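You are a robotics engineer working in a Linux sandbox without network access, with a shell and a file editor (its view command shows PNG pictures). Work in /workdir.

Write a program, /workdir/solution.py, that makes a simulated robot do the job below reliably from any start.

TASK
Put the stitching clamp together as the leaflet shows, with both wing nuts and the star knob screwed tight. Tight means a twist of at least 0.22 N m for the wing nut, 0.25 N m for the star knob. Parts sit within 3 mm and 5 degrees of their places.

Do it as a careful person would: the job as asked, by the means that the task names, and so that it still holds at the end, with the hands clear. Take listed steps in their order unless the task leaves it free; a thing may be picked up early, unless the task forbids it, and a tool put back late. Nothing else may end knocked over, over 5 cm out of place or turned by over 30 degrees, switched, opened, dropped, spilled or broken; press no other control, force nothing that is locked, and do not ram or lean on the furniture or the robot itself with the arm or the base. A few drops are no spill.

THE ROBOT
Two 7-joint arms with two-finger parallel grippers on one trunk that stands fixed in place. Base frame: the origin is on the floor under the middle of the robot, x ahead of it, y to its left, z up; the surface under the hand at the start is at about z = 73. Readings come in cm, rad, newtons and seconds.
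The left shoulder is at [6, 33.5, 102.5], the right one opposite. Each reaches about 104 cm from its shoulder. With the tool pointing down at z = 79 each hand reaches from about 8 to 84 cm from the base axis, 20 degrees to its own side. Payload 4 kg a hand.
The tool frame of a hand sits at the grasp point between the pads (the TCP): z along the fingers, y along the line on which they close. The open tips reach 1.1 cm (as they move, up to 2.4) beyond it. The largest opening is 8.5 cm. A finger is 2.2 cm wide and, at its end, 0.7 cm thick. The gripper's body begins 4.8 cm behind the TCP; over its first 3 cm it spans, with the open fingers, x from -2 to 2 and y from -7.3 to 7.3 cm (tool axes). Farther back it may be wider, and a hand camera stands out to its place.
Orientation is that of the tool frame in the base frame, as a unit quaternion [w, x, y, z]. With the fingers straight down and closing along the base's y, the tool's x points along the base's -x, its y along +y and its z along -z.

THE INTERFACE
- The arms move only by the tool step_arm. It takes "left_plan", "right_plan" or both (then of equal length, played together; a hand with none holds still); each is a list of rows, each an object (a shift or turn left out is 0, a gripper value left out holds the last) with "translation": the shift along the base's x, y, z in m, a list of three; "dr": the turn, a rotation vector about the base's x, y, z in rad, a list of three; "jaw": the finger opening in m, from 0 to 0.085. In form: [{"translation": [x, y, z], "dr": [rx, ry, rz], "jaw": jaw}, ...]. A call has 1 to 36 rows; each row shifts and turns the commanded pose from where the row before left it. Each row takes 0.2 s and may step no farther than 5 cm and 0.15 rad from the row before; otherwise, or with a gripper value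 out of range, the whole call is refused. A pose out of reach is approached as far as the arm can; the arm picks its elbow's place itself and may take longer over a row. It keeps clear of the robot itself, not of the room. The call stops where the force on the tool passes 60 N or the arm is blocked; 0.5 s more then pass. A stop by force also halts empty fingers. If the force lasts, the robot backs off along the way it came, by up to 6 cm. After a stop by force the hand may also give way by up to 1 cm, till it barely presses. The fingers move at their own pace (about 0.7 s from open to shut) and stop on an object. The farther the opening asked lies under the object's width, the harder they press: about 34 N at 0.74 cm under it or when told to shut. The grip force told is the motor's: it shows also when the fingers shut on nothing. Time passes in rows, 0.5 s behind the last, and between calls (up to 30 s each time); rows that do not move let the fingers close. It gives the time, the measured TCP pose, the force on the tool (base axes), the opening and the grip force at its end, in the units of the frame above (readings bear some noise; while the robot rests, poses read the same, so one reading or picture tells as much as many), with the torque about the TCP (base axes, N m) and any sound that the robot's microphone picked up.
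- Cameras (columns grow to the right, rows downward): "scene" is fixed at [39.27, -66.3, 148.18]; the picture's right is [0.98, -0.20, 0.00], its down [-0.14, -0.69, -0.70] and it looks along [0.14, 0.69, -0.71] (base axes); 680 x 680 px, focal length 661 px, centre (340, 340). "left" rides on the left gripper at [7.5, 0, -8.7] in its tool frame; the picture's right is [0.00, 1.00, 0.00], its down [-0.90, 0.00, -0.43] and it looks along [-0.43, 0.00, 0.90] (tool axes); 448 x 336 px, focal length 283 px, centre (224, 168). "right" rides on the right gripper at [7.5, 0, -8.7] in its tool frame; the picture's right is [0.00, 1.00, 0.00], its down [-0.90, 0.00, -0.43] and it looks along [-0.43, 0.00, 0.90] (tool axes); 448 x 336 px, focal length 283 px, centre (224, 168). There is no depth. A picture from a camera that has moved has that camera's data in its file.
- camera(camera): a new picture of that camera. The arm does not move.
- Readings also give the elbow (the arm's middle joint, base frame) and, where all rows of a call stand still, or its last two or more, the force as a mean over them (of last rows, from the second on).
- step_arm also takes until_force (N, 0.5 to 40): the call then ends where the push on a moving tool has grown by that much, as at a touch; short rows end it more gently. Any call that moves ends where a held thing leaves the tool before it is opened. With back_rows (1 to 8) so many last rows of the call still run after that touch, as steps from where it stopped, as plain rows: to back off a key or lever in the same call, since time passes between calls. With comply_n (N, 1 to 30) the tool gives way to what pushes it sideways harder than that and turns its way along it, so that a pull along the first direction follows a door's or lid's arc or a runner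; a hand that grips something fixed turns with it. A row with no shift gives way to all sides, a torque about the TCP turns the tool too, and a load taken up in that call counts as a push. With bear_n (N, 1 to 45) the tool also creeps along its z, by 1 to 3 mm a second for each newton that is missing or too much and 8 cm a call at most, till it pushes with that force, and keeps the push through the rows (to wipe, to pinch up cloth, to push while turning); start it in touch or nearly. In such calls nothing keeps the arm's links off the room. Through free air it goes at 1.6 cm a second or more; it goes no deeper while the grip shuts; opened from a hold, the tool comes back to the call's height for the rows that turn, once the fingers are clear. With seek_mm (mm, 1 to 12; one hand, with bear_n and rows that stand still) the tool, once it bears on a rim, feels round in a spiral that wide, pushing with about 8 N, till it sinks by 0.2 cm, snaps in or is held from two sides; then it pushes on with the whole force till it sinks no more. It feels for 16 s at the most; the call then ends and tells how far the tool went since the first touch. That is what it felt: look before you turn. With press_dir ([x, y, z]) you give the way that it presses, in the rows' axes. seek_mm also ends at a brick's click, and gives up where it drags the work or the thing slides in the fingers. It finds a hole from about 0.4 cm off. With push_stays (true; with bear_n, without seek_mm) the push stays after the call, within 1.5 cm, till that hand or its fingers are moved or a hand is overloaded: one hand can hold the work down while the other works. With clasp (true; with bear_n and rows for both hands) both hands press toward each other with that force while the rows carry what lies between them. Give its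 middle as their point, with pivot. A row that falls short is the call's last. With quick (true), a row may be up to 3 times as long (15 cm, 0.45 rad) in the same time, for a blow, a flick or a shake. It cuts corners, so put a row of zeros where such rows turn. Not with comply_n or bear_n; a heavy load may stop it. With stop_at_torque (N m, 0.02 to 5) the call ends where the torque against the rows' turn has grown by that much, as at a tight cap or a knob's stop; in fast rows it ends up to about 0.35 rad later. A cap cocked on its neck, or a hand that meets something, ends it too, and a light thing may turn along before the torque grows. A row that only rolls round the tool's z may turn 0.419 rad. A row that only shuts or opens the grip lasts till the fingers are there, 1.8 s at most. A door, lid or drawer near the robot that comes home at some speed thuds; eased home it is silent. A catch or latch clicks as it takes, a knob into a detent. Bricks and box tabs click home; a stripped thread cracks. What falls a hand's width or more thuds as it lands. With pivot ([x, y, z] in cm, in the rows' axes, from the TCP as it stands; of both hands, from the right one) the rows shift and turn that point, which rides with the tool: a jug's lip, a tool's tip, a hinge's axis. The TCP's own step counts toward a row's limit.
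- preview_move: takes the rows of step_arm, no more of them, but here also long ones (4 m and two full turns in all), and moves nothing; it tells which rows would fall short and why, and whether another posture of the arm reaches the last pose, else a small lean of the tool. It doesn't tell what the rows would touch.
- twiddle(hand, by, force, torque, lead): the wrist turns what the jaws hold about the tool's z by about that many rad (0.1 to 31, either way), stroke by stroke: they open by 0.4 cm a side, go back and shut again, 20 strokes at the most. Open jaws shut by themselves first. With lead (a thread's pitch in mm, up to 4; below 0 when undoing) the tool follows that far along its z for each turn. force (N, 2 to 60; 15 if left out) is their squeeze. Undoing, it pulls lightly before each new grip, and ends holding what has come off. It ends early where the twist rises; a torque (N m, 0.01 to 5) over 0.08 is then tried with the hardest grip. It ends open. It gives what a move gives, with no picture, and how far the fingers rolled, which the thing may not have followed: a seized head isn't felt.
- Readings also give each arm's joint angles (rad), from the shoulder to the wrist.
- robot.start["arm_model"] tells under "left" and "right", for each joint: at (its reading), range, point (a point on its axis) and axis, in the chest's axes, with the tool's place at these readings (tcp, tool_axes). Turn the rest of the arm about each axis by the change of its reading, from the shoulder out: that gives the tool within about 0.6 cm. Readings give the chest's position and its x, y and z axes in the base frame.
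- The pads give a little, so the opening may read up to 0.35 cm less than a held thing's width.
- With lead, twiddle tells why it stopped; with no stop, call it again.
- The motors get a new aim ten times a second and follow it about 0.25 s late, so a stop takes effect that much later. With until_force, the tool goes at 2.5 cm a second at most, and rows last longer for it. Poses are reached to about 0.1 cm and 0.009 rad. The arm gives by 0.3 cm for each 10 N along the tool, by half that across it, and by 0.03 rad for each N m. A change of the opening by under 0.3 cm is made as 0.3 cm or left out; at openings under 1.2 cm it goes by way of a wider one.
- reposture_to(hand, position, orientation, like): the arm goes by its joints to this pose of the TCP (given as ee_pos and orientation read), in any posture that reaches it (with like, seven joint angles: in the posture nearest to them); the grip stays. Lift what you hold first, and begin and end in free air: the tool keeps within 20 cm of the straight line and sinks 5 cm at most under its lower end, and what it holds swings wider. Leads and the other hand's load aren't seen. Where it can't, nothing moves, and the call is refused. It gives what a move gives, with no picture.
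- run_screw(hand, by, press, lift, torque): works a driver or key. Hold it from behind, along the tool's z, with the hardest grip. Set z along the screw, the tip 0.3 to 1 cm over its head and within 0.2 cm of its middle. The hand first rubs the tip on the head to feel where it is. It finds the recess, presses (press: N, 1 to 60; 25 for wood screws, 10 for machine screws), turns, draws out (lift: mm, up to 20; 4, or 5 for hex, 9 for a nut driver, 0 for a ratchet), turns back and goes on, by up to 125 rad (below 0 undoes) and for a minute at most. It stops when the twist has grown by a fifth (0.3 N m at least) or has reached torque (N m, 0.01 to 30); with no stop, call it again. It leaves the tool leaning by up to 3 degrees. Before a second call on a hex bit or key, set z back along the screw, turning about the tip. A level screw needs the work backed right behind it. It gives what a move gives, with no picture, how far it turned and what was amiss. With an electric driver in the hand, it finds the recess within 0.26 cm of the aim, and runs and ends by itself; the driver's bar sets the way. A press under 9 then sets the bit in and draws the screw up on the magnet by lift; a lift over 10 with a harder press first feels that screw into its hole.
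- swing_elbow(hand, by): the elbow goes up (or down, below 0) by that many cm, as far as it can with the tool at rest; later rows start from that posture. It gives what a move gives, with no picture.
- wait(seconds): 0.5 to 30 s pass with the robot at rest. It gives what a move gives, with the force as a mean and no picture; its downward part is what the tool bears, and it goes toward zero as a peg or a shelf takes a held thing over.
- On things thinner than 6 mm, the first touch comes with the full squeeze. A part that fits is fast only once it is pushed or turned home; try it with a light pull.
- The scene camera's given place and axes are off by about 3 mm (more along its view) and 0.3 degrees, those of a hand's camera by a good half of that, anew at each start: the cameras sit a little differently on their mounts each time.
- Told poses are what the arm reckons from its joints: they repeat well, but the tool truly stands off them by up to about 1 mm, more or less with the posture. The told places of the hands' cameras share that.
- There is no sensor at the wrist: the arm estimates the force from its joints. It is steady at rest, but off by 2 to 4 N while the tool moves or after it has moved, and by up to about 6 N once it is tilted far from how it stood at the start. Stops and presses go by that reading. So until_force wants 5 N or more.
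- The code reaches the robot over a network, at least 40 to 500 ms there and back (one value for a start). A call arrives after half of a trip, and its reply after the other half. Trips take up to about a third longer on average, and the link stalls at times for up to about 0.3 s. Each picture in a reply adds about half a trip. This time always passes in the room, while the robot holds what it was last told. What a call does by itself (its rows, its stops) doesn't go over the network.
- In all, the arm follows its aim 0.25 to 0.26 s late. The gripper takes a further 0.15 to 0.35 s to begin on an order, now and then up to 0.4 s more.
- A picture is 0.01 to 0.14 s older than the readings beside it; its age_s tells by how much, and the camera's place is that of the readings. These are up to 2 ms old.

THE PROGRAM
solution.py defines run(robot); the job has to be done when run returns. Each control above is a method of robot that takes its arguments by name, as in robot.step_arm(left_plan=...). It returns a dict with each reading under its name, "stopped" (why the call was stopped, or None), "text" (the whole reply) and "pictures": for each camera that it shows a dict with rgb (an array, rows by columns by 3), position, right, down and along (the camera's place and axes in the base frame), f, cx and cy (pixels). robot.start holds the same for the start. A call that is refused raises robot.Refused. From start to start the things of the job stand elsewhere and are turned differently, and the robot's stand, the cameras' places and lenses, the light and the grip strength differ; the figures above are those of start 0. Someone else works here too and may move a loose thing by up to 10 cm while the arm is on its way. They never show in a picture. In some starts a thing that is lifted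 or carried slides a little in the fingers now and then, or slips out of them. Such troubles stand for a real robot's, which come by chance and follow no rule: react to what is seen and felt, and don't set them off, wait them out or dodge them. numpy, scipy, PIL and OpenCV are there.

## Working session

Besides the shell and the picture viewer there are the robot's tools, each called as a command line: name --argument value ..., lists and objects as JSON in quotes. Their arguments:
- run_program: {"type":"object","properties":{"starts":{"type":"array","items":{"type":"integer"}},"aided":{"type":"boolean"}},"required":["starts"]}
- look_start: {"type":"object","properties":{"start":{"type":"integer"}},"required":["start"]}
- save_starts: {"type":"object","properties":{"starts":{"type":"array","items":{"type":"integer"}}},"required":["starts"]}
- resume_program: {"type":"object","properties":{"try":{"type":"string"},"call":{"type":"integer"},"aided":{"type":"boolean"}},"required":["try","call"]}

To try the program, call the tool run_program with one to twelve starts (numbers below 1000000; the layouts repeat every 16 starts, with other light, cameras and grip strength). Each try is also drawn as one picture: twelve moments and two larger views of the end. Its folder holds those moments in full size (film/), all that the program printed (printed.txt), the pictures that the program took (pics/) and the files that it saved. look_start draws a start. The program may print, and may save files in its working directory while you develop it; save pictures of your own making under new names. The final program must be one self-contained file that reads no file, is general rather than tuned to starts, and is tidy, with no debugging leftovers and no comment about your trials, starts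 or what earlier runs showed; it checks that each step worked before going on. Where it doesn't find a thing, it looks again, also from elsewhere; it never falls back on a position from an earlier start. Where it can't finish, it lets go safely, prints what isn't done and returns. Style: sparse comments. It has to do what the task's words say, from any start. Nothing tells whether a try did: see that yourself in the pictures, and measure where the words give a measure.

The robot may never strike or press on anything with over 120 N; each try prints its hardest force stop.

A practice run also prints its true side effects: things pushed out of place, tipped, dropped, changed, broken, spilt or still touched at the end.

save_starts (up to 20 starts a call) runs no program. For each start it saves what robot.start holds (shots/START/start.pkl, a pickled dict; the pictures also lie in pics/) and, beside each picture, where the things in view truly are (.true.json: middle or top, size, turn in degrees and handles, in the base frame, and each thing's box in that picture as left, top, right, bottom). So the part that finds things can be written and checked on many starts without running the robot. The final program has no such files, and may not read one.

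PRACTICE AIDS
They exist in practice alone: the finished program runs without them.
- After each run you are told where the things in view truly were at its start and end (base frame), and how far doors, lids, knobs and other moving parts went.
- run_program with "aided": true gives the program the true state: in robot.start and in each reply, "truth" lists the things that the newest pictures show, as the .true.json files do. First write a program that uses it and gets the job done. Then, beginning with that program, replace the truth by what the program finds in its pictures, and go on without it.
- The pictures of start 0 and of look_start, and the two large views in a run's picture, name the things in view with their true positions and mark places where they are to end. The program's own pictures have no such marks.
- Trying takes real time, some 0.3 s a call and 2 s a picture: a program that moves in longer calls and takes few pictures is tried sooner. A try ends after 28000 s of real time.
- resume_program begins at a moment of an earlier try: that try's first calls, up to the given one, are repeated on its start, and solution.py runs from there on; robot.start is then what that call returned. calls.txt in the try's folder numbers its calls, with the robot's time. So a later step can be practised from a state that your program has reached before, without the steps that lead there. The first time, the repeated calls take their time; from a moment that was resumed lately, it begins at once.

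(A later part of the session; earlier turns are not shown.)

```bash
cd /workdir; cat dev/src/a_geom.py dev/src/b_shape.py dev/src/c_parts.py
```

```text
"""Assembles the stitching clamp. Lengths are in cm, angles in rad, poses are 4 x 4 matrices."""
import contextlib
import functools
import itertools
import math
from collections import namedtuple
from dataclasses import dataclass, replace

import cv2
import numpy as np
from scipy.spatial import ConvexHull
from scipy.spatial.transform import Rotation

X, Y, Z = np.eye(3)
DOWN = np.diag([-1.0, 1.0, -1.0])
PI, NEVER = math.pi, math.inf


class Trouble(Exception):
    """A step didn't go as it should."""


# ---------------------------------------------------------------- poses

def turn(vector):
    return cv2.Rodrigues(np.asarray(vector, float))[0]


def turn_of(R):
    return Rotation.from_matrix(R).as_rotvec()


def pose(p=(0, 0, 0), R=np.eye(3)):
    T = np.eye(4)
    T[:3, :3], T[:3, 3] = R, p
    return T


def flat_pose(x, y, z, yaw):
    return pose((x, y, z), turn(Z * yaw))


def inverse(T):
    return pose(-T[:3, :3].T @ T[:3, 3], T[:3, :3].T)


def carry(T, points):
    return np.asarray(points, float) @ T[:3, :3].T + T[:3, 3]


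def shifted(T, by):
    return pose(T[:3, 3] + by, T[:3, :3])


def raised_to(T, z):
    return shifted(T, Z * max(z - T[2, 3], 0))


def turned(T, about, by):
    R = turn(by)
    return pose(about + R @ (T[:3, 3] - about), R @ T[:3, :3])


def yaw_of(T):
    return math.atan2(T[1, 0], T[0, 0])


def tilt_of(T):
    return math.acos(np.clip(T[2, 2], -1, 1))


def wrapped(angle, period=2 * PI):
    return (angle + period / 2) % period - period / 2


def unit(v):
    return v / (np.linalg.norm(v, axis=-1, keepdims=True) + 1e-12)


def norm(v):
    return float(np.linalg.norm(v))


# ---------------------------------------------------------------- shapes

def circle(r, n=24, x=0.0, y=0.0):
    a = np.arange(n) * 2 * PI / n
    return np.stack([x + r * np.cos(a), y + r * np.sin(a)], 1)


def rounded(length, width, r):
    a = np.linspace(0, PI / 2, 5)
    corner = np.stack([length / 2 - r + r * np.cos(a), width / 2 - r + r * np.sin(a)], 1)
    return np.vstack([corner, corner[::-1] * [-1, 1], -corner, corner[::-1] * [1, -1]])


def at_height(outline, z):
    return np.column_stack([outline, np.full(len(outline), z)])


def box_corners(x0, x1, y0, y1, z0, z1):
    return np.array(list(itertools.product((x0, x1), (y0, y1), (z0, z1))), float)


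def half_spaces(points):
    return np.unique(ConvexHull(points).equations.round(5), axis=0)


def hidden_by(solids, points, eye, shrink=0.04):
    """Which points have a convex solid between them and the eye."""
    hidden = np.zeros(len(points), bool)
    for planes in solids:
        here = points @ planes[:, :3].T + planes[:, 3] + shrink
        there = planes[:, :3] @ eye + planes[:, 3] + shrink
        t = here / (here - there + 1e-12)
        enter = np.where(here > 0, np.where(there < 0, t, 2), 0).max(1)
        leave = np.where((here <= 0) & (there > 0), t, 1).min(1)
        hidden |= enter < leave
    return hidden


class Shape:
    """Convex pieces, and samples along the edges, each with its tangent and the normals of its two faces."""

    def __init__(self, step, creases=1.0):
        self.step, self.creases, self.rows, self.pieces = step, creases, [], []

    def edge(self, a, b, n1, n2, weight=1.0, crease=None):
        length = norm(b - a)
        n = max(1, round(length / self.step))
        sharp = n1 @ n2 < 0.7 if crease is None else crease
        for t in (np.arange(n) + 0.5) / n:
            self.rows.append([*(a + t * (b - a)), *unit(b - a), *n1, *n2, sharp, weight * length / n / self.step])

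    def loft(self, low, high, rims=(1.0, 1.0), sides=1.0, solid=True):
        axis = unit(high.mean(0) - low.mean(0))
        low2, high2 = np.roll(low, -1, 0), np.roll(high, -1, 0)
        if np.cross(low - low.mean(0), low2 - low.mean(0)).sum(0) @ axis < 0:
            return self.loft(low[::-1], high[::-1], rims, sides, solid)
        normals = unit(np.cross(low2 - low, high - low))
        for i, n in enumerate(normals):
            for a, b, other, weight in ((low[i], high[i], normals[i - 1], sides), (low[i], low2[i], -axis, rims[0]),
                                        (high[i], high2[i], axis, rims[1])):
                if weight:
                    self.edge(a, b, n, other, weight)
        return self.blocks(np.vstack([low, high])) if solid else self

    def prism(self, outline, z0, z1, **how):
        return self.loft(at_height(outline, z0), at_height(outline, z1), **how)

    def slab(self, profile, thickness, **how):
        faces = [np.insert(np.array(profile, float), 1, y, axis=1) for y in (-thickness / 2, thickness / 2)]
        return self.loft(*faces, **how)

    def ring(self, outline, z, facing=1, weight=1.0):
        points = at_height(outline, z)
        for a, b in zip(points, np.roll(points, -1, 0)):
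            self.edge(a, b, Z * facing, Z * facing, weight, crease=True)
        return self

    def blocks(self, *corner_sets):
        self.pieces += [np.array(corners, float) for corners in corner_sets]
        return self

    def add(self, other, T, weight=1.0):
        rows = np.array(other.rows, float)
        rows[:, :12] = (rows[:, :12].reshape(-1, 3) @ T[:3, :3].T).reshape(-1, 12)
        rows[:, :3] += T[:3, 3]
        rows[:, 13] *= weight
        self.rows += rows.tolist()
        return self.blocks(*other.at(T))

    def at(self, T):
        return [carry(T, corners) for corners in self.pieces]

    def done(self):
        rows = np.array(self.rows, float)
        self.points, self.tangents, self.n1, self.n2 = (rows[:, i:i + 3] for i in (0, 3, 6, 9))
        self.sharp, self.weights = rows[:, 12] > 0, rows[:, 13]
        self.solids = [half_spaces(corners) for corners in self.pieces]
        corners = np.vstack(self.pieces)
        self.hull = corners[ConvexHull(corners).vertices]
        self.middle = (corners.min(0) + corners.max(0)) / 2
        return self

    def visible(self, eye):
        ray = eye - self.points
        front1, front2 = (ray * self.n1).sum(1) > 0, (ray * self.n2).sum(1) > 0
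        index = np.flatnonzero(np.where(self.sharp, front1 | front2, front1 != front2))
        index = index[~hidden_by(self.solids, self.points[index], eye)]
        return index, self.weights[index] * np.where((front1 & front2)[index], self.creases, 1)


# ---------------------------------------------------------------- the parts, each with z up from the face it rests on

BOLTS, BOLT_TOP, THREAD_PITCH = (-10.75, -4.25, 4.75), 8.17, 0.125
PINS_X, PINS_TOP = 15.0, 3.35
BOARD_THICKNESS = 1.5
BOARD_TOP = 73.0 + BOARD_THICKNESS


def across(profile, half_width):
    return [(x, y, z) for x, z in profile for y in (-half_width, half_width)]


def bolted_jaw():
    s = Shape(0.4)
    tip = [(10.25, 1.76), (12.25, 0), (17.25, 2.0), (17.25, 2.98), (12.75, 2.98)]
    s.slab([(-17.25, 0), *tip[1:], tip[0], (-17.25, 1.76)], 5.0, solid=False)
    s.blocks(box_corners(-17.25, 12.25, -2.5, 2.5, 0, 1.76), across(tip, 2.5))
    s.step = 0.15
    for x in BOLTS:
        s.prism(circle(0.395, 24, x), 5.7, BOLT_TOP - 0.12, rims=(0, 0))
        s.ring(circle(0.31, 12, x), BOLT_TOP)
    for y in (-1.3, 1.3):
        s.ring(circle(0.22, 12, PINS_X, y), PINS_TOP)
    return s.done()


def drilled_jaw():
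    s = Shape(0.4)
    tip = [(8.5, 0), (11.1, -1.22), (15.5, -1.22), (15.5, -0.2), (10.5, 1.78)]
    s.slab([(-15.5, 0), *tip, (-15.5, 1.78)], 5.0, solid=False)
    s.blocks(box_corners(-15.5, 10.5, -2.5, 2.5, 0, 1.78), across(tip, 2.5),
             box_corners(11.1, 15.4, -2.5, 2.5, -1.62, -1.22))
    s.step = 0.1
    for x in BOLTS:
        s.ring(circle(0.44, 16, x - 1.75), 1.78)
    return s.done()


def plate(length, width, thickness, corner, hole, hole_x):
    s = Shape(0.25).prism(rounded(length, width, corner), 0, thickness, rims=(0.5, 1))
    s.step = 0.1
    for x in (-hole_x, hole_x):
        s.ring(circle(hole, 16, x), thickness).ring(circle(hole, 16, x), 0, -1)
    return s.done()


def washer():
    s = Shape(0.15).prism(circle(1.195, 36), 0, 0.2, rims=(0.3, 1))
    return s.ring(circle(0.445, 16), 0.2).ring(circle(0.445, 16), 0, -1).done()


def wing_nut():
    s = Shape(0.12).prism(circle(0.77), 0, 1.0, rims=(0.3, 1), sides=0.4)
    s.ring(circle(0.43, 16), 1.0).ring(circle(0.43, 16), 0, -1)
    wing = np.array([(0.7, 0.27), (1.83, 0.97), (1.88, 1.4), (1.86, 1.78), (1.62, 2.0), (1.08, 2.0), (0.68, 1.0)])
    for side in (-1, 1):
        s.slab(wing * [side, 1], 0.31, rims=(0.7, 0.7), sides=0.7)
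    return s.done()


def star_knob():
    star = circle(1, 60) * (1.9 + 0.3 * np.cos(np.arange(60) * PI / 5))[:, None]
    s = Shape(0.15, creases=0.4).prism(star, 1.35, 2.38, solid=False)
    lobes = np.array([(2.2, 0), (2.0, 0.42), (1.35, 0.75), (-1.35, 0.75), (-2.0, 0.42)])
    lobes = np.vstack([at_height(np.vstack([lobes, -lobes]), z) for z in (1.35, 2.38)])
    s.blocks(*(lobes @ turn(Z * k * PI / 3) for k in range(3)))
    return s.prism(circle(0.8), 0, 1.35, rims=(0.5, 0), sides=0.5).done()


def spring():
    s = Shape(0.12).prism(circle(0.68), 0.05, 3.3, rims=(0.8, 0.8))
    return s.ring(circle(0.5), 3.3, 1, 0.6).ring(circle(0.5), 0.05, -1, 0.6).done()


# yaw of the tool, width, height of the fingertips and how much higher they may be, cost, shift along x, self-alignment
Grip = namedtuple("Grip", "yaw width tips spare cost along skew", defaults=(0, 0, 0))
# log red/green, log green/blue and log brightness against the board's green; size and height of the top face
Face = namedtuple("Face", "colour length width height")


@dataclass(eq=False)
class Part:
    name: str
    shape: Shape
    period: float
    grips: tuple = ()
    face: Face = None
    stand: float = 0.0
    threaded: bool = False
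    most_tilt: float = 180


def plate_grips(tips, spare):
    return tuple(Grip(0, 5.0, tips, spare, abs(along) / 3, along) for along in (0, -3, 3))


BOLTED_JAW = Part("bolted jaw", bolted_jaw(), 2 * PI, face=Face((0.46, 0.13, 0.36), 34.5, 5, 1.9), most_tilt=0)
DRILLED_JAW = Part("drilled jaw", drilled_jaw(), 2 * PI, (Grip(0, 5.0, 0.1, 0.9, along=-1),),
                   Face((0.44, 0.1, 0.5), 31, 5, 4.0), stand=0.75)
PAD = Part("jaw pad", plate(5, 4.3, 0.4, 0.48, 0.3, 1.3), PI, (Grip(0, 4.3, 0.08, 0.05), Grip(PI / 2, 5.0, 0.08, 0.05, 1)),
           Face((0.66, 0.05, -0.2), 5, 4.3, 1.0), stand=0.8)
SPACER = Part("spacer", plate(12.5, 5, 3, 0.35, 0.45, 3.25), PI, plate_grips(1.0, 0.9), Face((0.62, 0.05, -0.7), 12.5, 5, 2.6))
SHIM = Part("shim", plate(12.5, 5, 0.4, 0.38, 0.45, 3.25), PI, plate_grips(-0.2, 0.32), Face((0.76, 0.32, 0), 12.5, 5, 1.0),
            stand=0.8)
SPRING = Part("spring", spring(), 0, (Grip(0, 1.38, 1.4, 0.8),), most_tilt=90)
WASHER = Part("washer", washer(), 0, (Grip(0, 2.35, -0.25, 0.37),), stand=0.8, most_tilt=36)
NUT = Part("wing nut", wing_nut(), PI, (*(Grip(yaw, 1.52, 0.25, 0.45, 2.4 * abs(yaw), skew=yaw) for yaw in (0, 0.5, -0.5)),
                                        *(Grip(PI / 2, 3.7, 0.25, 1.0, 2 + abs(x), x) for x in (0, 0.5, -0.5)),
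                                        Grip(0, 0.31, 1.05, 0.55, 5, 1.4), Grip(0, 0.31, 1.05, 0.55, 5, -1.4)), threaded=True)
KNOB = Part("star knob", star_knob(), PI / 3, (Grip(0, 4.0, 1.1, 0.6), Grip(PI / 6, 4.35, 1.1, 0.6, 1.2)), threaded=True)

# the leaflet's order; each seat is in the bolted jaw's frame
STEPS = [(PAD, flat_pose(PINS_X, 0, 2.98, PI / 2)), (SPACER, flat_pose(-7.5, 0, 1.76, 0)), (SHIM, flat_pose(-7.5, 0, 4.76, 0)),
         (SPRING, flat_pose(BOLTS[2], 0, 1.76, 0)), (DRILLED_JAW, flat_pose(1.75, 0, 5.16, 0)),
         *((WASHER, flat_pose(x, 0, 6.94, 0)) for x in BOLTS),
         *((part, flat_pose(x, 0, 7.14, 0)) for part, x in zip((NUT, NUT, KNOB), BOLTS))]


def entry_height(part, seat):
    """How far above its seat a part first meets the pins or bolts."""
    return (PINS_TOP if part is PAD else BOLT_TOP) - seat[2, 3]


# ---------------------------------------------------------------- the gripper, in its tool frame

MOUNT = pose((7.5, 0, -8.7), turn(Y * -0.4445) @ turn(Z * PI / 2))
WIDEST = 8.5


def open_fingers():
    s = Shape(0.15)
    lines = [((-1.1, 4.27, -2.4), (-1.1, 4.27, 0.8), -Y), ((-0.8, 4.27, 1.13), (0.8, 4.27, 1.13), -Y),
             ((1.14, 4.37, 0.69), (1.14, 4.78, 0.69), X), ((1.14, 4.88, 0.55), (1.14, 4.88, -2.55), X),
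             ((1.14, 4.5, -2.67), (1.14, 4.83, -2.67), X)]
    for (a, b, normal), mirror in itertools.product(lines, (np.ones(3), np.array([1, -1, 1]))):
        s.edge(a * mirror, b * mirror, normal * mirror, normal * mirror, crease=True)
    return s.blocks(box_corners(-0.1, 0.1, -4.7, 4.7, -0.9, -0.7)).done()


OPEN_FINGERS = open_fingers()


def finger_reach(opening):
    return float(np.interp(opening, (0, 1, 2.4, 4, 5, 6, 7, 8.5), (2.45, 2.44, 2.38, 2.23, 2.08, 1.88, 1.63, 1.09)))


def gripper_boxes(opening):
    """Rows of x0, x1, y0, y1, z0, z1: the two pads first, then the rest of the fingers, the body and the cameras."""
    tip, half = finger_reach(opening), opening / 2
    finger = [(-1.1, 1.1, half, half + 0.72, tip - 3.8, tip), (-1.0, 1.0, half, half + 1.3, tip - 4.4, tip - 0.6),
              (-1.6, 1.6, half, half + 3.3, tip - 6.5, tip - 4.2), (-2.0, 2.0, half, 6.4 + 0.13 * opening, -9.6, tip - 6.2)]
    boxes = [b for x0, x1, y0, y1, z0, z1 in finger for b in ((x0, x1, y0, y1, z0, z1), (x0, x1, -y1, -y0, z0, z1))]
    return np.array(boxes + [(-2, 2, -4.2, 4.2, -10, -4.8), (-4, 4, -4, 4, -34, -9.8), (-5.7, -3, -2.5, 2.5, -12.5, -8.1),
                             (6.5, 10.1, -1.8, 1.8, -12.5, -8.1), (3, 8.2, -5, 5, -19, -12.5)])


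@functools.lru_cache(None)
def gripper_cloud(opening, boxes=None):
    """Points on the gripper, each with the share of a margin that it has to keep above things."""
    clouds = []
    for box in gripper_boxes(opening)[:boxes]:
        spacing = np.clip(-box[5] / 6, 0.55, 1.6)
        grid = np.stack(np.meshgrid(*(np.linspace(a, b, 2 + int((b - a) / spacing)) for a, b in box.reshape(3, 2))), -1)
        clouds.append(grid[(np.isclose(grid, box[::2]) | np.isclose(grid, box[1::2])).any(-1)])
    cloud, tip = np.vstack(clouds), finger_reach(opening)
    return np.column_stack([cloud, np.clip((tip - cloud[:, 2] - 1) / 4, 0, 1)])
```

```bash
cd /workdir; cat dev/src/d_vision.py dev/src/e_find.py
```

```text
# ---------------------------------------------------------------- fitting shapes to pictures

# how far a fit may shift and turn a thing along x, y and z
LEVEL, LEANING = (0.3, 0.3, 0.005, 0.002, 0.002, 0.15), (0.3, 0.3, 0.2, 0.15, 0.15, 0.15)


def told_camera(picture):
    axes = np.stack([picture["right"], picture["down"], picture["along"]], 1)
    return pose(picture["position"], Rotation.from_matrix(axes).as_matrix())


def tint_of(rgb):
    light = np.log(cv2.GaussianBlur(rgb.astype(np.float32), (0, 0), 1.0) + 1)
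    return np.dstack([light[..., 0] - light[..., 1], light[..., 1] - light[..., 2], light[..., 1]])


class View:
    """A picture with its camera's pose and the solids that block part of it."""

    def __init__(self, picture, camera, covers=()):
        self.rgb, self.f = np.ascontiguousarray(picture["rgb"][..., :3]), picture["f"]
        self.centre = np.array([picture["cx"], picture["cy"]]) - 0.5
        self.size = np.array(self.rgb.shape[1::-1])
        self.camera, self.covers, self.fingers = camera, covers, [half_spaces(c) for c in covers]
        smooth = 20 * np.sqrt(cv2.GaussianBlur(self.rgb.astype(np.float32), (0, 0), 0.7) + 20)
        self.gx, self.gy = cv2.Scharr(smooth, -1, 1, 0) / 32, cv2.Scharr(smooth, -1, 0, 1) / 32
        self.grain = float(np.median(np.linalg.norm(self.gx[::3, ::3], axis=2)))
        tint = tint_of(self.rgb)
        self.green = (tint[..., 0] < -0.13) & (tint[..., 1] > -0.04) & (tint[..., 2] > 2.7)
        self.tint = tint - (np.median(tint[self.green], 0) if self.green.sum() > 2000 else np.float32([-0.28, 0.1, 4.55]))
        self.maps = None
        self.scale = self.f / max(camera[2, 3] - BOARD_TOP, 10)

    def project(self, points):
        q = (np.asarray(points, float) - self.camera[:3, 3]) @ self.camera[:3, :3]
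        return q[..., :2] / np.maximum(q[..., 2:], 1e-3) * self.f + self.centre

    def rays(self, pixels):
        q = (np.asarray(pixels, float) - self.centre) / self.f
        return unit(np.concatenate([q, np.ones_like(q[..., :1])], -1) @ self.camera[:3, :3].T)

    def holds(self, pixels, margin=4):
        return ((pixels > margin) & (pixels < self.size - 1 - margin)).all(-1)

    def shows(self, point):
        return self.holds(self.project(point), 8) and not hidden_by(self.fingers, np.array([point]), self.camera[:3, 3])[0]

    def uncovered(self, covers=()):
        """1 where neither the fingers nor any of the given convex bodies show."""
        mask = np.ones(self.rgb.shape[:2], np.float32)
        for corners in [*self.covers, *covers]:
            outline = cv2.convexHull(np.clip(self.project(corners), -2e4, 2e4).astype(np.int32))
            cv2.fillConvexPoly(mask, outline, 0)
        return cv2.erode(mask, np.ones((5, 5)), borderValue=0)

    def clarity(self, strength):
        return np.clip((strength - 2 * self.grain) / (4 + 3 * self.grain), 0, 1)

    def edges_along(self, direction):
        """How clearly each pixel lies on an edge that runs in the given direction of the picture."""
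        c, s = (float(v) for v in unit(direction[:2]))
        over, along = (np.sqrt(((self.gx * a + self.gy * b) ** 2).sum(2)) for a, b in ((-s, c), (c, s)))
        return self.clarity(over - 0.8 * along)

    def busy(self):
        """How much edge there is round each pixel in all directions at once."""
        xx, yy, xy = ((a * b).sum(2) for a, b in ((self.gx, self.gx), (self.gy, self.gy), (self.gx, self.gy)))
        weight = self.clarity(np.sqrt(xx + yy)) / (xx + yy + 1e-6)
        xx, yy, xy = (cv2.GaussianBlur(a * weight, (0, 0), 0.8 * self.scale) for a in (xx, yy, xy))
        return xx + yy - np.sqrt((xx - yy) ** 2 + 4 * xy ** 2)

    def merits(self, shape, R, places, blockers):
        """For many places close together: by how much the shape's outline there lies on edges more than by chance."""
        if self.maps is None:
            blur = max(1.0, 0.11 * self.scale)
            maps = [cv2.GaussianBlur(self.edges_along(turn(Z * k * PI / 8)[:, 1]), (0, 0), blur) for k in range(8)]
            self.maps = np.array([m - 0.5 * cv2.GaussianBlur(m, (0, 0), 6 * blur) - 0.1 / blur for m in maps])
        mean, middle = places.mean(0), R @ shape.middle
        _, pixels, normals, weights = self.outline(shape, pose(mean, R), blockers)
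        bins = np.rint(np.arctan2(normals[:, 1], normals[:, 0]) * 8 / PI).astype(int) % 8
        shifts = np.rint(self.project(places + middle) - self.project(mean + middle)).astype(int)
        pixels, (width, height) = np.rint(pixels).astype(int), self.size
        index = (bins * height + pixels[:, 1]) * width + pixels[:, 0] + (shifts[:, 1] * width + shifts[:, 0])[:, None]
        return self.maps.take(index, mode="clip") @ weights

    def nearest_edges(self, pixels, normals, reach):
        """For each pixel: how far along its normal the likeliest edge lies, and how strong that is."""
        steps = np.arange(-reach - 0.5, reach + 0.6, 0.5)
        sideways, slope = normals[:, ::-1] * [1, -1], 0
        for k in (-1, 0, 1):
            at = (pixels[:, None] + steps[:, None] * normals[:, None] + k * sideways[:, None]).astype(np.float32)
            gx, gy = (cv2.remap(g, at, None, cv2.INTER_CUBIC) for g in (self.gx, self.gy))
            slope = slope + gx * normals[:, None, :1] + gy * normals[:, None, 1:]
        strength = np.linalg.norm(slope, axis=2) / 3
        inner = strength[:, 1:-1]
        peak = (inner >= strength[:, :-2]) & (inner > strength[:, 2:])
        merit = peak * np.sqrt(inner) * np.exp(-0.5 * (steps[1:-1] / reach) ** 2)
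        i, j = np.arange(len(pixels)), merit.argmax(1) + 1
        a, b, c = strength[i, j - 1], strength[i, j], strength[i, j + 1]
        return steps[j] + 0.25 * np.clip((a - c) / (a - 2 * b + c - 1e-9), -1, 1), b * (merit.max(1) > 0)

    def outline(self, shape, T, blockers=()):
        """The shape's edge samples that this view shows: places, pixels, pixel normals and weights."""
        eye = self.camera[:3, 3]
        index, weights = shape.visible(carry(inverse(T), eye))
        points = carry(T, shape.points[index])
        pixels = self.project(points)
        along = self.project(points + 0.01 * shape.tangents[index] @ T[:3, :3].T) - pixels
        seen = self.holds(pixels) & ~hidden_by([*self.fingers, *blockers], points, eye)
        foreshortening = np.linalg.norm(along, axis=1) * np.linalg.norm(points - eye, axis=1) / (0.01 * self.f)
        weights = weights * np.minimum(foreshortening, 1)
        return points[seen], pixels[seen], unit(along[seen])[:, ::-1] * [1, -1], weights[seen]

    def match(self, shape, T, reach, blockers=()):
        """Outline points, the pixels that a cm's shift moves each, their offsets to edges, weights and clarity."""
        points, pixels, normals, weights = self.outline(shape, T, blockers)
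        if not len(points):
            return np.zeros((0, 3)), np.zeros((0, 3)), np.zeros(0), np.zeros(0), np.zeros(0)
        offsets, strength = self.nearest_edges(pixels, normals, reach)
        depth = (points - self.camera[:3, 3]) @ self.camera[:3, 2]
        gain = np.column_stack([normals * self.f, -(normals * (pixels - self.centre)).sum(1)]) / depth[:, None]
        return points, gain @ self.camera[:3, :3].T, offsets, weights, self.clarity(strength)


def robust_step(J, offsets, weights, so_far, reach):
    """A Gauss-Newton step in units of the prior's spread."""
    step = np.zeros(J.shape[1])
    for _ in range(5):
        w = weights / (1 + ((offsets - J @ step) / (0.3 * reach)) ** 2) / (0.5 * reach) ** 2
        step = np.linalg.solve((J.T * w) @ J + np.eye(len(step)), (J.T * w) @ offsets - so_far)
    return step


def agreement(shape, T, views, blockers=()):
    """The share of the visible outline that lies on an edge, and how much of the outline is visible."""
    _, _, offsets, weights, clarity = map(np.concatenate, zip(*(v.match(shape, T, 1.5, blockers) for v in views)))
    return float((weights * clarity * np.exp(-0.5 * (offsets / 0.9) ** 2)).sum() / (weights.sum() + 3)), float(weights.sum())


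def fit(shape, T, views, spread, reaches=(6, 4, 2.5, 1.5), blockers=(), axes=np.eye(3)):
    """Moves the shape onto the pictures' edges; gives its pose and the share of its outline that then lies on edges."""
    scale = np.kron(np.eye(2), axes) * spread
    so_far = np.zeros(6)
    for reach in reaches:
        points, gain, offsets, weights, clarity = map(np.concatenate, zip(*(v.match(shape, T, reach, blockers) for v in views)))
        middle = carry(T, shape.middle)
        J = np.hstack([gain, np.cross(points - middle, gain)]) @ scale
        step = robust_step(J, offsets, weights * clarity, so_far, reach)
        so_far += step
        T = shifted(turned(T, middle, (scale @ step)[3:]), (scale @ step)[:3])
    return T, agreement(shape, T, views, blockers)[0]


def best_fit(shape, guesses, views, spread, **how):
    return max((fit(shape, T, views, spread, **how) for T in guesses), key=lambda result: result[1])


# ---------------------------------------------------------------- finding things

CELL = 0.25
BOARD = Shape(1.0).prism(rounded(69.8, 29.7, 0.1), -BOARD_THICKNESS, 0, rims=(0, 1), sides=0).done()
# what is fixed to the board, in its frame: the stands for the parts and a peg
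FIXTURES = [box_corners(-11.3, -9.7, -10, -4, 0, 2.37), box_corners(4.2, 5.8, -10, -4, 0, 2.37),
            box_corners(-28.3, -26.7, -5, 4, 0, 0.75), box_corners(-28.2, -26.8, -10.9, -8.1, 0, 0.75),
            box_corners(23, 24, 9.6, 10.6, 0, 1.2), *(box_corners(x - 0.5, x + 0.5, -10, -9, 0, 0.75) for x in (21, 26.5, 32))]
LEAFLET_WIDTH, LEAFLET_SIDE = 42.0, [(-0.9, 0), (12.4, 26.8), (14.5, 26.8), (19.5, 0)]
Sighting = namedtuple("Sighting", "T share evidence")
UNSEEN = Sighting(None, 0.0, -NEVER)


def plan_of(views, images, frame, xs, ys, z, covers=()):
    """The mean of the views' images on a level plane, the fainter the fewer views show a cell."""
    gx, gy = np.meshgrid(xs, ys)
    points = carry(frame, np.dstack([gx, gy, np.full_like(gx, z)]))
    total, count = np.zeros(gx.shape), np.zeros(gx.shape)
    for view, image in zip(views, images):
        pixels = view.project(points).astype(np.float32)
        seen = cv2.remap(view.uncovered(covers), pixels, None, cv2.INTER_NEAREST)
        total += seen * cv2.remap(image.astype(np.float32), pixels, None, cv2.INTER_LINEAR)
        count += seen
    return (total / (count + 0.2)).astype(np.float32)


def turned_plans(plan, xs, ys, yaws):
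    """For each yaw: the plan resampled with its columns along that yaw, and the map from its cells to x, y."""
    n = int(math.hypot(len(xs), len(ys)))
    for yaw in yaws:
        R = turn(Z * yaw)[:2, :2]
        M = np.column_stack([R, np.array([len(xs), len(ys)]) / 2 - R @ [n / 2, n / 2]])
        place = M * CELL + [[0, 0, xs[0]], [0, 0, ys[0]]]
        yield yaw, cv2.warpAffine(plan, M, (n, n), flags=cv2.INTER_LINEAR | cv2.WARP_INVERSE_MAP), place


def box_mean(plan, length, width):
    return cv2.blur(plan, (int(length / CELL) | 1, int(width / CELL) | 1))


def disc(radius):
    return cv2.getStructuringElement(cv2.MORPH_ELLIPSE, (2 * round(radius / CELL) + 1,) * 2)


def peaks(score, apart, count):
    for _ in range(count):
        _, best, _, at = cv2.minMaxLoc(score)
        cv2.circle(score, at, int(apart / CELL), 0, -1)
        yield best, at


def oblongs(plan, xs, ys, length, width, yaws, count):
    """The best places for a filled oblong with nothing round it: (score, x, y, yaw) each."""
    share, found, kept = length * width / ((length + 2) * (width + 2)), [], []
    for yaw, image, place in turned_plans(plan, xs, ys, yaws):
        inside = box_mean(image, length, width)
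        score = inside - 0.7 * (box_mean(image, length + 2, width + 2) - share * inside) / (1 - share)
        found += [(best, *(place @ [*at, 1]), yaw) for best, at in peaks(score, 4, count)]
    for one in sorted(found, reverse=True):
        if one[0] > 0.12 and all(math.dist(one[1:3], other[1:3]) > 4 for other in kept):
            kept.append(one)
    return kept[:count]


def find_board(views):
    """The board's pose, with x along it to the right, and the share of its outline that shows."""
    xs, ys = np.arange(10, 90, CELL), np.arange(-70, 70, CELL)
    plan = plan_of(views, [v.green for v in views], np.eye(4), xs, ys, BOARD_TOP)
    for _, x, y, yaw in oblongs(plan, xs, ys, 70, 30, np.radians(np.arange(-130, -49, 1.5)), 1):
        return fit(BOARD, flat_pose(x, y, BOARD_TOP, yaw), views, [1, 1, 0, 0, 0, 0.03], (8, 5, 3, 2, 1.5))
    return None, 0


def find_leaflet(views, board, covers):
    """The corners of the leaflet's stand, whose foot is the nearest long straight edge behind the board."""
    xs, ys = np.arange(-55, 55, CELL), np.arange(15.5, 40, CELL)
    images = [v.edges_along(v.camera[:3, :3].T @ board[:3, 0]) for v in views]
    plan, found = plan_of(views, images, board, xs, ys, -BOARD_THICKNESS, covers), []
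    for yaw, image, place in turned_plans(plan, xs, ys, np.radians(np.arange(-20, 20.1, 0.5))):
        score = box_mean(image, LEAFLET_WIDTH, CELL)
        for row in np.flatnonzero(score.max(1) > 0.17):
            found.append((score[row].max(), *(place @ [score[row].argmax(), row, 1]), yaw))
    if not found:
        return leaflet_at(board @ flat_pose(0, 17.5, -BOARD_THICKNESS, 0), 110)
    best = max(found)[0]
    nearest = min(one[2] for one in found if one[0] > 0.75 * best)
    _, x, y, yaw = max(one for one in found if one[2] < nearest + 0.6)
    return leaflet_at(board @ flat_pose(x, y, -BOARD_THICKNESS, yaw), LEAFLET_WIDTH + 3)


def leaflet_at(foot, width):
    return carry(foot, [(x, y, z) for x in (-width / 2, width / 2) for y, z in LEAFLET_SIDE])


def spots(views, board, covers):
    """Places where the pictures show something small and finely drawn, and others with something small and dark."""
    xs, ys = np.arange(-55, 55, CELL), np.arange(-20, 32, CELL)
    busy = [v.busy() for v in views]
    dark = [np.clip((-0.1 - v.tint[..., 2]) / 0.25, 0, 1) * (v.tint[..., 0] > 0.15) * (v.tint[..., 1] < 0.05) for v in views]
    fine, blots = 0, 0
    for level in (0, -BOARD_THICKNESS):
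        fine = np.maximum(fine, plan_of(views, busy, board, xs, ys, level + 0.7, covers))
        plan = plan_of(views, dark, board, xs, ys, level + 1.9, covers)
        inner, outer = (cv2.filter2D(plan, -1, disc(r) / np.float32(disc(r).sum())) for r in (1.5, 3.5))
        blots = np.maximum(blots, 1.6 * (inner - outer))
    return [[carry(board, [xs[i], ys[j], 0]) for best, (i, j) in found if best > 0.3]
            for found in (peaks(fine, 1.9, 24), peaks(blots, 3, 4))]


def turns_for(part, heading, upright):
    if part.face:
        yaws = [heading + a + b for a in np.arange(0, part.period, PI) for b in (-0.06, 0, 0.06)]
        if part is PAD:
            yaws = np.arange(0, PI, 0.13)
        pitches, rolls = ((0,), (0,)) if upright else ((-0.26, -0.13, 0, 0.13, 0.26), (-0.4, -0.2, 0, 0.2, 0.4))
        if part is SPACER and not upright:
            rolls += (PI / 2,)
        return [turn(Z * y) @ turn(Y * p) @ turn(X * r) for y in yaws for p in pitches for r in rolls]
    if upright:
        return [turn(Z * a) for a in np.arange(0, part.period + 1e-3, 0.2)]
    leans = [turn(tilt * np.array([math.cos(a), math.sin(a), 0]))
             for tilt in np.radians(np.arange(18, part.most_tilt + 1, 18))
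             for a in np.linspace(0, 2 * PI, 1 + int(19 * math.sin(tilt)), endpoint=False)]
    return [lean @ turn(Z * a) for lean in leans for a in np.arange(0, part.period + 1e-3, 0.35)]


def sighting(part, T, views, blockers=()):
    share, length = agreement(part.shape, T, views, blockers)
    return Sighting(T, share, (share - 0.3) * length * part.shape.step / len(views))


def recognise(part, views, place, board, heading=0.0, upright=True, span=1.2, blockers=()):
    """The pose near a place, resting on the board or the table, in which the part fits the pictures best."""
    shape, top = part.shape, board[2, 3]
    place = np.array([*place[:2], top])
    views = sorted((v for v in views if v.shows(place)), key=lambda v: norm(v.camera[:3, 3] - place))[:4]
    if not views:
        return UNSEEN
    outside = (np.abs(carry(inverse(board), place)[:2]) - (35, 15)).max()
    overhang = span if upright else norm(np.ptp(shape.hull, axis=0)) / 2
    levels = [0] * bool(outside < span) + [-BOARD_THICKNESS] * bool(outside > -overhang)
    if part.stand and upright and outside < 0:
        levels.append(part.stand)
    steps = np.linspace(-span, span, 15)
    offsets, guesses = place + list(itertools.product(steps, steps, levels)), []
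    for R in turns_for(part, heading, upright):
        places = offsets - [*(R @ shape.middle)[:2], (shape.hull @ R[2]).min()]
        merit = sum(v.merits(shape, R, places, blockers) for v in views)
        guesses.append((merit.max(), pose(places[merit.argmax()], R)))
    guesses.sort(key=lambda guess: -guess[0])
    count, spread, reaches = (2, LEVEL, (4, 2.5, 2, 1.5)) if upright else (30, LEANING, (6, 5, 4, 3, 2, 1.5))
    fits = [fit(shape, T, views, spread, reaches, blockers)[0] for _, T in guesses[:count]]
    found = [sighting(part, T, views, blockers) for T in fits if math.degrees(tilt_of(T)) < part.most_tilt + 10]
    return max(found, key=lambda s: s.evidence, default=UNSEEN)


def identify(part, views, places, board, **how):
    """The best fit at any of the places: upright or, if that isn't convincing, leaning or lying."""
    def best(upright):
        found = [recognise(part, views, T[:3, 3], board, yaw_of(T), upright, **how) for T in places]
        return max(found, key=lambda s: s.evidence, default=UNSEEN)

    standing = best(True)
    other = best(False) if standing.share < 0.68 else standing
    return other if other.share > standing.share + 0.05 else standing


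def find_large(part, views, board, covers):
    """Looks for a part by its colour, then fits its shape."""
    colour, length, width, height = part.face
    images = [np.exp(-0.5 * (((v.tint - colour) / (0.1, 0.1, 0.45)) ** 2).sum(2)) for v in views]
    xs, ys = np.arange(-55, 55, CELL), np.arange(-19, 34, CELL)
    plan = plan_of(views, images, board, xs, ys, height, covers)
    yaws = np.radians(np.arange(0, 180, 1.5 if length > 20 else 5))
    places = [board @ flat_pose(x, y, 0, yaw) for _, x, y, yaw in oblongs(plan, xs, ys, length, width, yaws, 3)]
    return identify(part, views, places, board, span=2.0)
```

```bash
cd /workdir; cat dev/src/f_hand.py dev/src/g_plan.py
```

```text
# ---------------------------------------------------------------- the hands

UPPER_ARM, FOREARM, WRIST = 42.0, 31.5, 30.95
STILL = (np.zeros(3), np.zeros(3))
Posture = namedtuple("Posture", "lean yaw middle span bend")


def oriented(lean, yaw):
    return turn(lean) @ turn(Z * yaw) @ DOWN


def steps_between(poses):
    return [(b[:3, 3] - a[:3, 3], turn_of(b[:3, :3] @ a[:3, :3].T)) for a, b in zip(poses, poses[1:])]


def plan_from(rows):
    return [{"translation": [float(v) / 100 for v in shift], "dr": [float(v) for v in spin],
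             **{"jaw": float(np.clip(cm, 0, WIDEST)) / 100 for cm in opening}} for shift, spin, *opening in rows]


class Hand:
    def __init__(self, robot, name):
        self.robot, self.name, self.side = robot, name, 1 if name == "left" else -1
        self.read(robot.start)
        self.aim, self.parked, self.load, self.idle_torques = self.tool, False, None, []
        picture = robot.start["pictures"][name]
        self.camera_offset = told_camera(picture)[:3, 3] - (self.tool @ MOUNT)[:3, 3]
        self.calibrate(picture)
        self.shoulder = np.array(robot.start["arm_model"][name]["point"][1]) + robot.start["chest position"]

    def read(self, reply):
        w, x, y, z = reply[self.name + "_orientation"]
        self.tool = pose(reply[self.name + "_ee_pos"], Rotation.from_quat([x, y, z, w]).as_matrix())
        self.opening, self.torque = reply[self.name + "_width"], reply[self.name + "_wrist_torque"][2]
        self.roll, self.stopped = -self.side * reply[self.name + "_joint angles"][6], reply["stopped"]
        self.reply = reply  #DEV

    def calibrate(self, picture):
        """Finds how the camera sits on its mount from where it shows the open fingers."""
        spread = [0.15, 0.15, 0.2] + [0.003] * 3
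        self.mount = inverse(fit(OPEN_FINGERS, np.eye(4), [View(picture, MOUNT)], spread, (12, 9, 6, 4, 2.5, 1.5))[0]) @ MOUNT

    def look(self):
        picture = self.robot.camera(camera=self.name)["pictures"][self.name]
        tool = shifted(told_camera(picture), -self.camera_offset) @ inverse(MOUNT)
        boxes = gripper_boxes(self.opening)[:9] + [-0.1, 0.1, -0.05, 0.05, 0, 0.05]
        view = View(picture, tool @ self.mount, [carry(tool, box_corners(*b)) for b in boxes])
        view.tool = tool
        keep(view, self)  #DEV
        return view

    def posture(self, T):
        """The tool's lean and yaw; with the elbow up, the yaw in mid-range of the last joint, the reach and the wrist's bend."""
        axis = T[:3, 2]
        lean = unit(np.array([axis[1], -axis[0], 0])) * math.atan2(norm(axis[:2]), -axis[2])
        out = T[:3, 3] - WRIST * axis - self.shoulder
        span, along, outward, upright = norm(out), unit(out), unit(out * [1, 1, 0]), turn(-lean)
        share = np.clip((FOREARM ** 2 + span ** 2 - UPPER_ARM ** 2) / (2 * span * FOREARM), -1, 1)
        forearm = share * along - math.sqrt(1 - share ** 2) * unit(Z - along * along[2])
        ahead = upright @ forearm
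        ahead += outward * max(0, 0.4 - ahead @ outward)
        middle = math.atan2(ahead[1], ahead[0]) + self.side * PI
        yaw = middle + wrapped(yaw_of(upright @ T[:3, :3] @ DOWN) - middle)
        return Posture(lean, yaw, middle, span, math.acos(np.clip(forearm @ axis, -1, 1)))

    def upright_at(self, point, roll):
        return pose(point, oriented(np.zeros(3), self.posture(pose(point, DOWN)).middle + roll))

    def strain(self, T):
        """A cost that grows toward the ends of the arm's reach."""
        lean, yaw, middle, span, bend = self.posture(T)
        roll = abs(yaw - middle)
        if not 25.3 < span < 72 or roll > 2.65 or bend > 1.9 or norm(lean) > 1.06 or T[0, 3] - WRIST * T[0, 2] < 13:
            return NEVER
        return 0.01 * span + 0.4 * max(span - 68, 28 - span, 0) + 2 * max(roll - 2.1, 0) + 3 * max(bend - 1.65, 0)

    def path(self, goals, pace=4.5):
        """Poses a row apart along straight lines, keeping the last joint in its range; a long roll comes first."""
        poses, start = [self.aim], self.posture(self.aim)
        yaw0 = start.middle + self.roll + wrapped(start.yaw - start.middle - self.roll)
        for goal in goals:
            end, here = self.posture(goal), poses[-1][:3, 3]
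            shift, yaw1 = goal[:3, 3] - here, yaw0 + wrapped(end.yaw - yaw0)
            if abs(yaw1 - end.middle) > 2.75 and (norm(shift[:2]) > 3 or abs(yaw1 - yaw0) > 0.1):
                yaw1 = end.yaw
            if abs(yaw1 - yaw0) > 0.3:
                bound = max(abs(yaw0 - start.middle), abs(yaw1 - end.middle))
                rolled = np.clip(yaw1, start.middle - bound, start.middle + bound)
                yaws = np.linspace(yaw0, rolled, 1 + math.ceil(abs(rolled - yaw0) / 0.41))
                poses, yaw0 = poses + [pose(here, oriented(start.lean, yaw)) for yaw in yaws[1:]], rolled
            count = math.ceil(max(norm(shift) / pace, (norm(end.lean - start.lean) + abs(yaw1 - yaw0)) / 0.13) - 1e-6)
            poses += [pose(here + shift * t, oriented(start.lean + (end.lean - start.lean) * t, yaw0 + (yaw1 - yaw0) * t))
                      for t in np.linspace(0, 1, count + 1)[1:]]
            start, yaw0 = end, yaw1
        return poses

    def reaches(self, *goals):
        poses = self.path(goals)
        rows = steps_between([*poses[:-1:math.ceil(len(poses) / 35)], poses[-1]]) or [STILL]
        try:
            reply = self.robot.preview_move(**{self.name + "_plan": plan_from(rows)})
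        except self.robot.Refused:
            return False
        log("    preview", self.name, reply["text"][:150])  #DEV
        return "fall short" not in reply["text"]

    def play(self, rows, **options):
        """Plays rows of (shift, turn[, opening]). True if all of them ran through."""
        self.parked = False
        for first in range(0, len(rows), 36):
            for shift, spin, *_ in rows[first:first + 36]:
                self.aim = pose(self.aim[:3, 3] + shift, turn(spin) @ self.aim[:3, :3])
            self.read(self.robot.step_arm(**{self.name + "_plan": plan_from(rows[first:first + 36])}, **options))
            log_move(self, rows[first:first + 36], options)  #DEV
            miss = inverse(self.aim) @ self.tool
            cut_short = self.stopped or norm(miss[:3, 3]) > 0.45 or norm(turn_of(miss[:3, :3])) > 0.04
            if cut_short:
                self.aim = self.tool
            if self.load and (self.opening < self.load.width - 0.5 or "left the tool" in (self.stopped or "")):
                name, self.load = self.load.part.name, None
                raise Trouble(f"the {name} slipped out of the fingers")
            if cut_short:
                return False
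        return True

    def move(self, *goals, pace=4.5, opening=None, **options):
        rows = steps_between(self.path(goals, pace)) + [STILL]
        if opening is not None:
            rows[0] = (*rows[0], opening)
        return self.play(rows, **options)

    def go(self, *goals, **how):
        if not self.move(*goals, **how):
            raise Trouble(f"the {self.name} arm didn't get through")

    def shift(self, by, **how):
        return self.move(shifted(self.aim, by), **how)

    def home_in(self, goal, point=(0, 0, 0)):
        """Goes to the goal and takes out what the joints' friction leaves over at the given point of the tool."""
        self.go(goal)
        for _ in range(2):
            miss = carry(goal, point) - carry(self.tool, point)
            if norm(miss[:2]) < 0.06 and abs(turn_of(goal[:3, :3] @ self.tool[:3, :3].T)[2]) < 0.004:
                break
            better = goal @ inverse(self.tool) @ self.aim
            self.go(shifted(better, Z * 0.6), better)

    def grip(self, opening):
        return self.play([(*STILL, opening), STILL])

    def settle_elbow(self):
        x, y, z, w = (float(v) for v in Rotation.from_matrix(self.aim[:3, :3]).as_quat())
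        like = [-0.7, 0.1, 0.0, 2.0, 0.0, 1.1, -self.side * self.roll]
        try:
            self.read(self.robot.reposture_to(hand=self.name, position=self.aim[:3, 3].tolist(), orientation=[w, x, y, z], like=like))
            log_move(self, [], "reposture")  #DEV
            self.aim = self.tool
        except self.robot.Refused:
            pass


# ---------------------------------------------------------------- room to move, and ways to grasp

class Relief:
    """The heights of all that stands on the table, widened by each of a few margins."""

    MARGINS, COSTS, ORIGIN = (0.25, 0.5, 1.2, 2.2), (NEVER, 3, 1, 0.3, 0), np.array([0, -90])

    def __init__(self, bodies):
        top = np.full((720, 480), BOARD_TOP - BOARD_THICKNESS, np.float32)
        for corners in bodies:
            (i0, j0), (i1, j1) = self.cells(np.array([corners.min(0), corners.max(0)]))
            xy = np.dstack(np.meshgrid(np.arange(i0, i1 + 1), np.arange(j0, j1 + 1))) * CELL + self.ORIGIN
            planes = half_spaces(corners)
            up = planes[:, 2] > -1e-4
            z = -(xy @ planes[:, :2].T + planes[:, 3]) / np.where(up, np.maximum(planes[:, 2], 1e-4), planes[:, 2])
            high, low = z[..., up].min(-1), z[..., ~up].max(-1)
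            top[j0:j1 + 1, i0:i1 + 1] = np.maximum(top[j0:j1 + 1, i0:i1 + 1], np.where(high >= low, high, 0))
        self.maps = [cv2.dilate(top, disc(margin)) for margin in self.MARGINS]

    def cells(self, points):
        return np.clip(np.rint((points[:, :2] - self.ORIGIN) / CELL).astype(int), 0, (479, 719))

    def gap(self, T, cloud, level=0):
        """How far the cloud stays above things, beyond the margin of that level."""
        points = carry(T, cloud[:, :3])
        i, j = self.cells(points).T
        return float((points[:, 2] - self.maps[level][j, i] - self.MARGINS[level] * cloud[:, 3]).min())

    def tightness(self, T, cloud):
        return self.COSTS[next((level for level in range(4) if self.gap(T, cloud, level) < 0), 4)]

    def open_places(self):
        room = cv2.distanceTransform(np.uint8(np.abs(self.maps[0] - BOARD_TOP) < 0.1), cv2.DIST_L2, 5) * CELL
        y, x = np.indices(room.shape) * CELL + self.ORIGIN[::-1, None, None]
        score = (np.minimum(room, 7) + 3 - 0.06 * np.hypot(x - 47, y)) * (room > 2.5)
        return [np.array(at) * CELL + self.ORIGIN for best, at in peaks(score, 7, 7) if best > 0]


def cloud_of(part, T=np.eye(4)):
    points = carry(T, np.vstack([part.shape.points, part.shape.hull]))
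    return np.column_stack([points, np.ones(len(points))])


Grasp = namedtuple("Grasp", "T grip pitch opening cost grounded", defaults=(False,))
Load = namedtuple("Load", "part held width")


@dataclass(eq=False)
class Thing:
    part: Part
    T: np.ndarray
    relays: int = 0

    def middle(self):
        return carry(self.T, self.part.shape.middle)


@functools.lru_cache(None)
def grasps_of(part):
    """Poses of the tool in the part's frame, closing level and pitched about the pads' middle."""
    grasps = []
    for grip, pitch, play in itertools.product(part.grips, np.arange(-3, 3.1, 0.25), (2.0, 1.0)):
        pad_middle = (grip.along, 0, grip.tips + abs(math.cos(pitch)) + abs(math.sin(pitch)))
        for yaw in np.arange(0, 2 * PI - 0.01, min(part.period, PI) or PI / 6):
            T = pose(pad_middle, turn(Z * (grip.yaw + yaw)) @ turn(Y * pitch) @ DOWN) @ pose(Z * (1 - finger_reach(grip.width)))
            grasps.append(Grasp(T, grip, pitch, round(grip.width + play, 1), grip.cost + 0.8 * (2 - play)))
    return grasps


def settled(grasp):
    """The tool's pose on the part once the fingers have turned it square."""
    return flat_pose(0, 0, 0, -grasp.grip.skew) @ grasp.T


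def levelled(part, T):
    """A round part's pose, turned about its axis so that its y is level."""
    if part.period:
        return T
    return T @ flat_pose(0, 0, 0, math.atan2(T[2, 1], T[2, 0]) if tilt_of(T) > 0.1 else -yaw_of(T))


class Planner:
    """Weighs ways to take up one part and to put it on its seat or down elsewhere."""

    SCREW_START = 4.0

    def __init__(self, hands, part, relief, seat):
        self.hands, self.part, self.relief, self.seat, self.known = hands, part, relief, seat, {}

    def cost_at(self, hand, T, opening):
        key = (hand.name, opening, (T.round(2) + 0.0).tobytes())
            cost = hand.strain(T)
            self.known[key] = cost if cost == NEVER else cost + self.relief.tightness(T, gripper_cloud(opening))

    def take(self, hand, grasp, T):
        """The cost of taking the part from T, and the grasp, raised off the ground if need be."""
        tool, grip = T @ grasp.T, grasp.grip
        if tool[2, 2] > -0.48 or abs(tool[2, 1]) > 0.5:
            return NEVER, grasp
        lift = max(0, *(0.04 - self.relief.gap(tool, gripper_cloud(opening, 2) * [1, 1, 1, 0])
                        for opening in (grasp.opening, grip.width)))
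        if lift > grip.spare:
            return NEVER, grasp
        tool = shifted(tool, Z * lift)
        cost = self.cost_at(hand, tool, grasp.opening) + 0.3 * self.cost_at(hand, tool @ pose(-6 * Z), grasp.opening)
        return cost + grasp.cost + lift + 2 * abs(tool[2, 1]), grasp._replace(T=inverse(T) @ tool, grounded=lift > 0.1 and grip.tips < 0)

    def takes(self, T):
        poses = [T, T @ pose(Z * 2 * self.part.shape.middle[2], turn(Y * PI))][:1 + (not self.part.period and tilt_of(T) > 1.2)]
        found = [(*self.take(hand, grasp, T), hand, T) for T in poses for hand in self.hands for grasp in grasps_of(self.part)]
        return sorted((one for one in found if one[0] < NEVER), key=lambda one: one[0])

    def ease(self, thing):
        return min([NEVER] + [cost for cost, *_ in self.takes(thing.T)])

    def mount(self, hand, grasp):
        """The cost of seating the part with this grasp, and the best of the seat's equal turns."""
        part, best = self.part, (NEVER, 0)
        if abs(grasp.pitch) > (0 if part.threaded else 1) or grasp.grip.cost >= 2:
            return best
        free = part.threaded or not part.period
        for yaw in np.arange(0, 2 * PI - 0.01, PI / 6 if free else part.period):
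            tool = shifted(self.seat @ flat_pose(0, 0, 0, yaw) @ settled(grasp), Z * 0.45)
            others = [turned(tool, self.seat[:3, 3], -Z * a) for a in (1, 2, 3, self.SCREW_START)] if part.threaded else []
            cost = max(self.cost_at(hand, T, grasp.opening) for T in (tool, shifted(tool, Z * 6), *others))
            cost += 2 * abs(grasp.pitch) + 0.4 * abs(tool[:3, 0] @ self.seat[:3, 1]) * free
            if part.threaded and cost < NEVER:
                posture = hand.posture(tool)
                cost += NEVER if posture.yaw - posture.middle < self.SCREW_START - 2.65 else 0
            best = min(best, (cost, yaw))
        return best

    def direct_ways(self, T):
        """Ways straight to the seat: (cost, hand, the part's pose, grasp, turn of the seat)."""
        if tilt_of(T) > 0.1 and self.part is not SPRING:
            return []
        ways = []
        for cost, grasp, hand, start in self.takes(T):
            more, yaw = self.mount(hand, grasp)
            ways.append((cost + more, hand, start, grasp, yaw))
        return sorted((way for way in ways if way[0] < NEVER), key=lambda way: way[0])

    def set_downs(self, hand, grasp, lean):
        """Ways to stand the part on the board with the tool at this lean: (cost, the part's pose)."""
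        shape, grasp = self.part.shape, grasp._replace(T=settled(grasp))
        R = turn(Y * lean) @ DOWN @ grasp.T[:3, :3].T
        foot = pose(-(R @ shape.middle) * [1, 1, 0] - Z * (shape.hull @ R[2]).min(), R)
        outline = cloud_of(self.part)[::5] * [1, 1, 1, 0]
        for place, yaw in itertools.product(self.relief.open_places, np.arange(12) * PI / 6):
            T = flat_pose(*place, BOARD_TOP, yaw) @ foot
            cost = self.take(hand, grasp, T)[0]
            if cost < NEVER:
                yield cost + self.relief.tightness(shifted(T, Z * 0.1), outline), T

    def relay_ways(self, thing):
        """Ways to put the part down where it can be taken to its seat, or at least be stood up: (cost, hand, pose, grasp, new pose)."""
        def tipping(tilt):
            if tilt < (0.52 if self.part is NUT else 0.27):
                return 16 * tilt
            return 15 + 8 * (tilt if thing.relays else abs(tilt - tilt_of(thing.T)))

        def onward(T):
            options = mountable if tilt_of(T) < 0.52 else righting
            T = flat_pose(*T[:3, 3], yaw_of(T)) if options is mountable else T
            key = (T.round(1) + 0.0).tobytes()
                self.known[key] = min([40] + [cost + self.take(hand, grasp, T)[0] for cost, hand, grasp in options])

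        plain = [(hand, grasp) for hand in self.hands for grasp in grasps_of(self.part) if grasp.opening > grasp.grip.width + 1.5]
        mountable = sorted(((self.mount(*one)[0], *one) for one in plain), key=lambda one: one[0])[:16]
        righting = [(3 * abs(grasp.pitch), hand, grasp) for hand, grasp in plain if 0.5 < abs(grasp.pitch) < 1.3 and not grasp.grip.skew]
        takes = sorted(self.takes(thing.T), key=lambda one: one[0] + tipping(max(abs(one[1].pitch) - 0.75, 0)))
        ways = []
        for cost, grasp, hand, start in takes[:10]:
            leans = {float(np.clip(grasp.pitch, -most, most)) for most in (1.0, 0.75, 0.5)}
            if abs(grasp.pitch) > 1:
                leans.add(float(np.clip(grasp.pitch - math.copysign(tilt_of(start), grasp.pitch), -1, 1)))
            downs = [(more + tipping(tilt_of(T)) + 0.5 * abs(lean) + onward(T), T)
                     for lean in leans for more, T in self.set_downs(hand, grasp, lean)]
            ways += [(cost + more, hand, start, grasp, T) for more, T in sorted(downs, key=lambda one: one[0])[:2]]
        return sorted((way for way in ways if way[0] < NEVER), key=lambda way: way[0])
```

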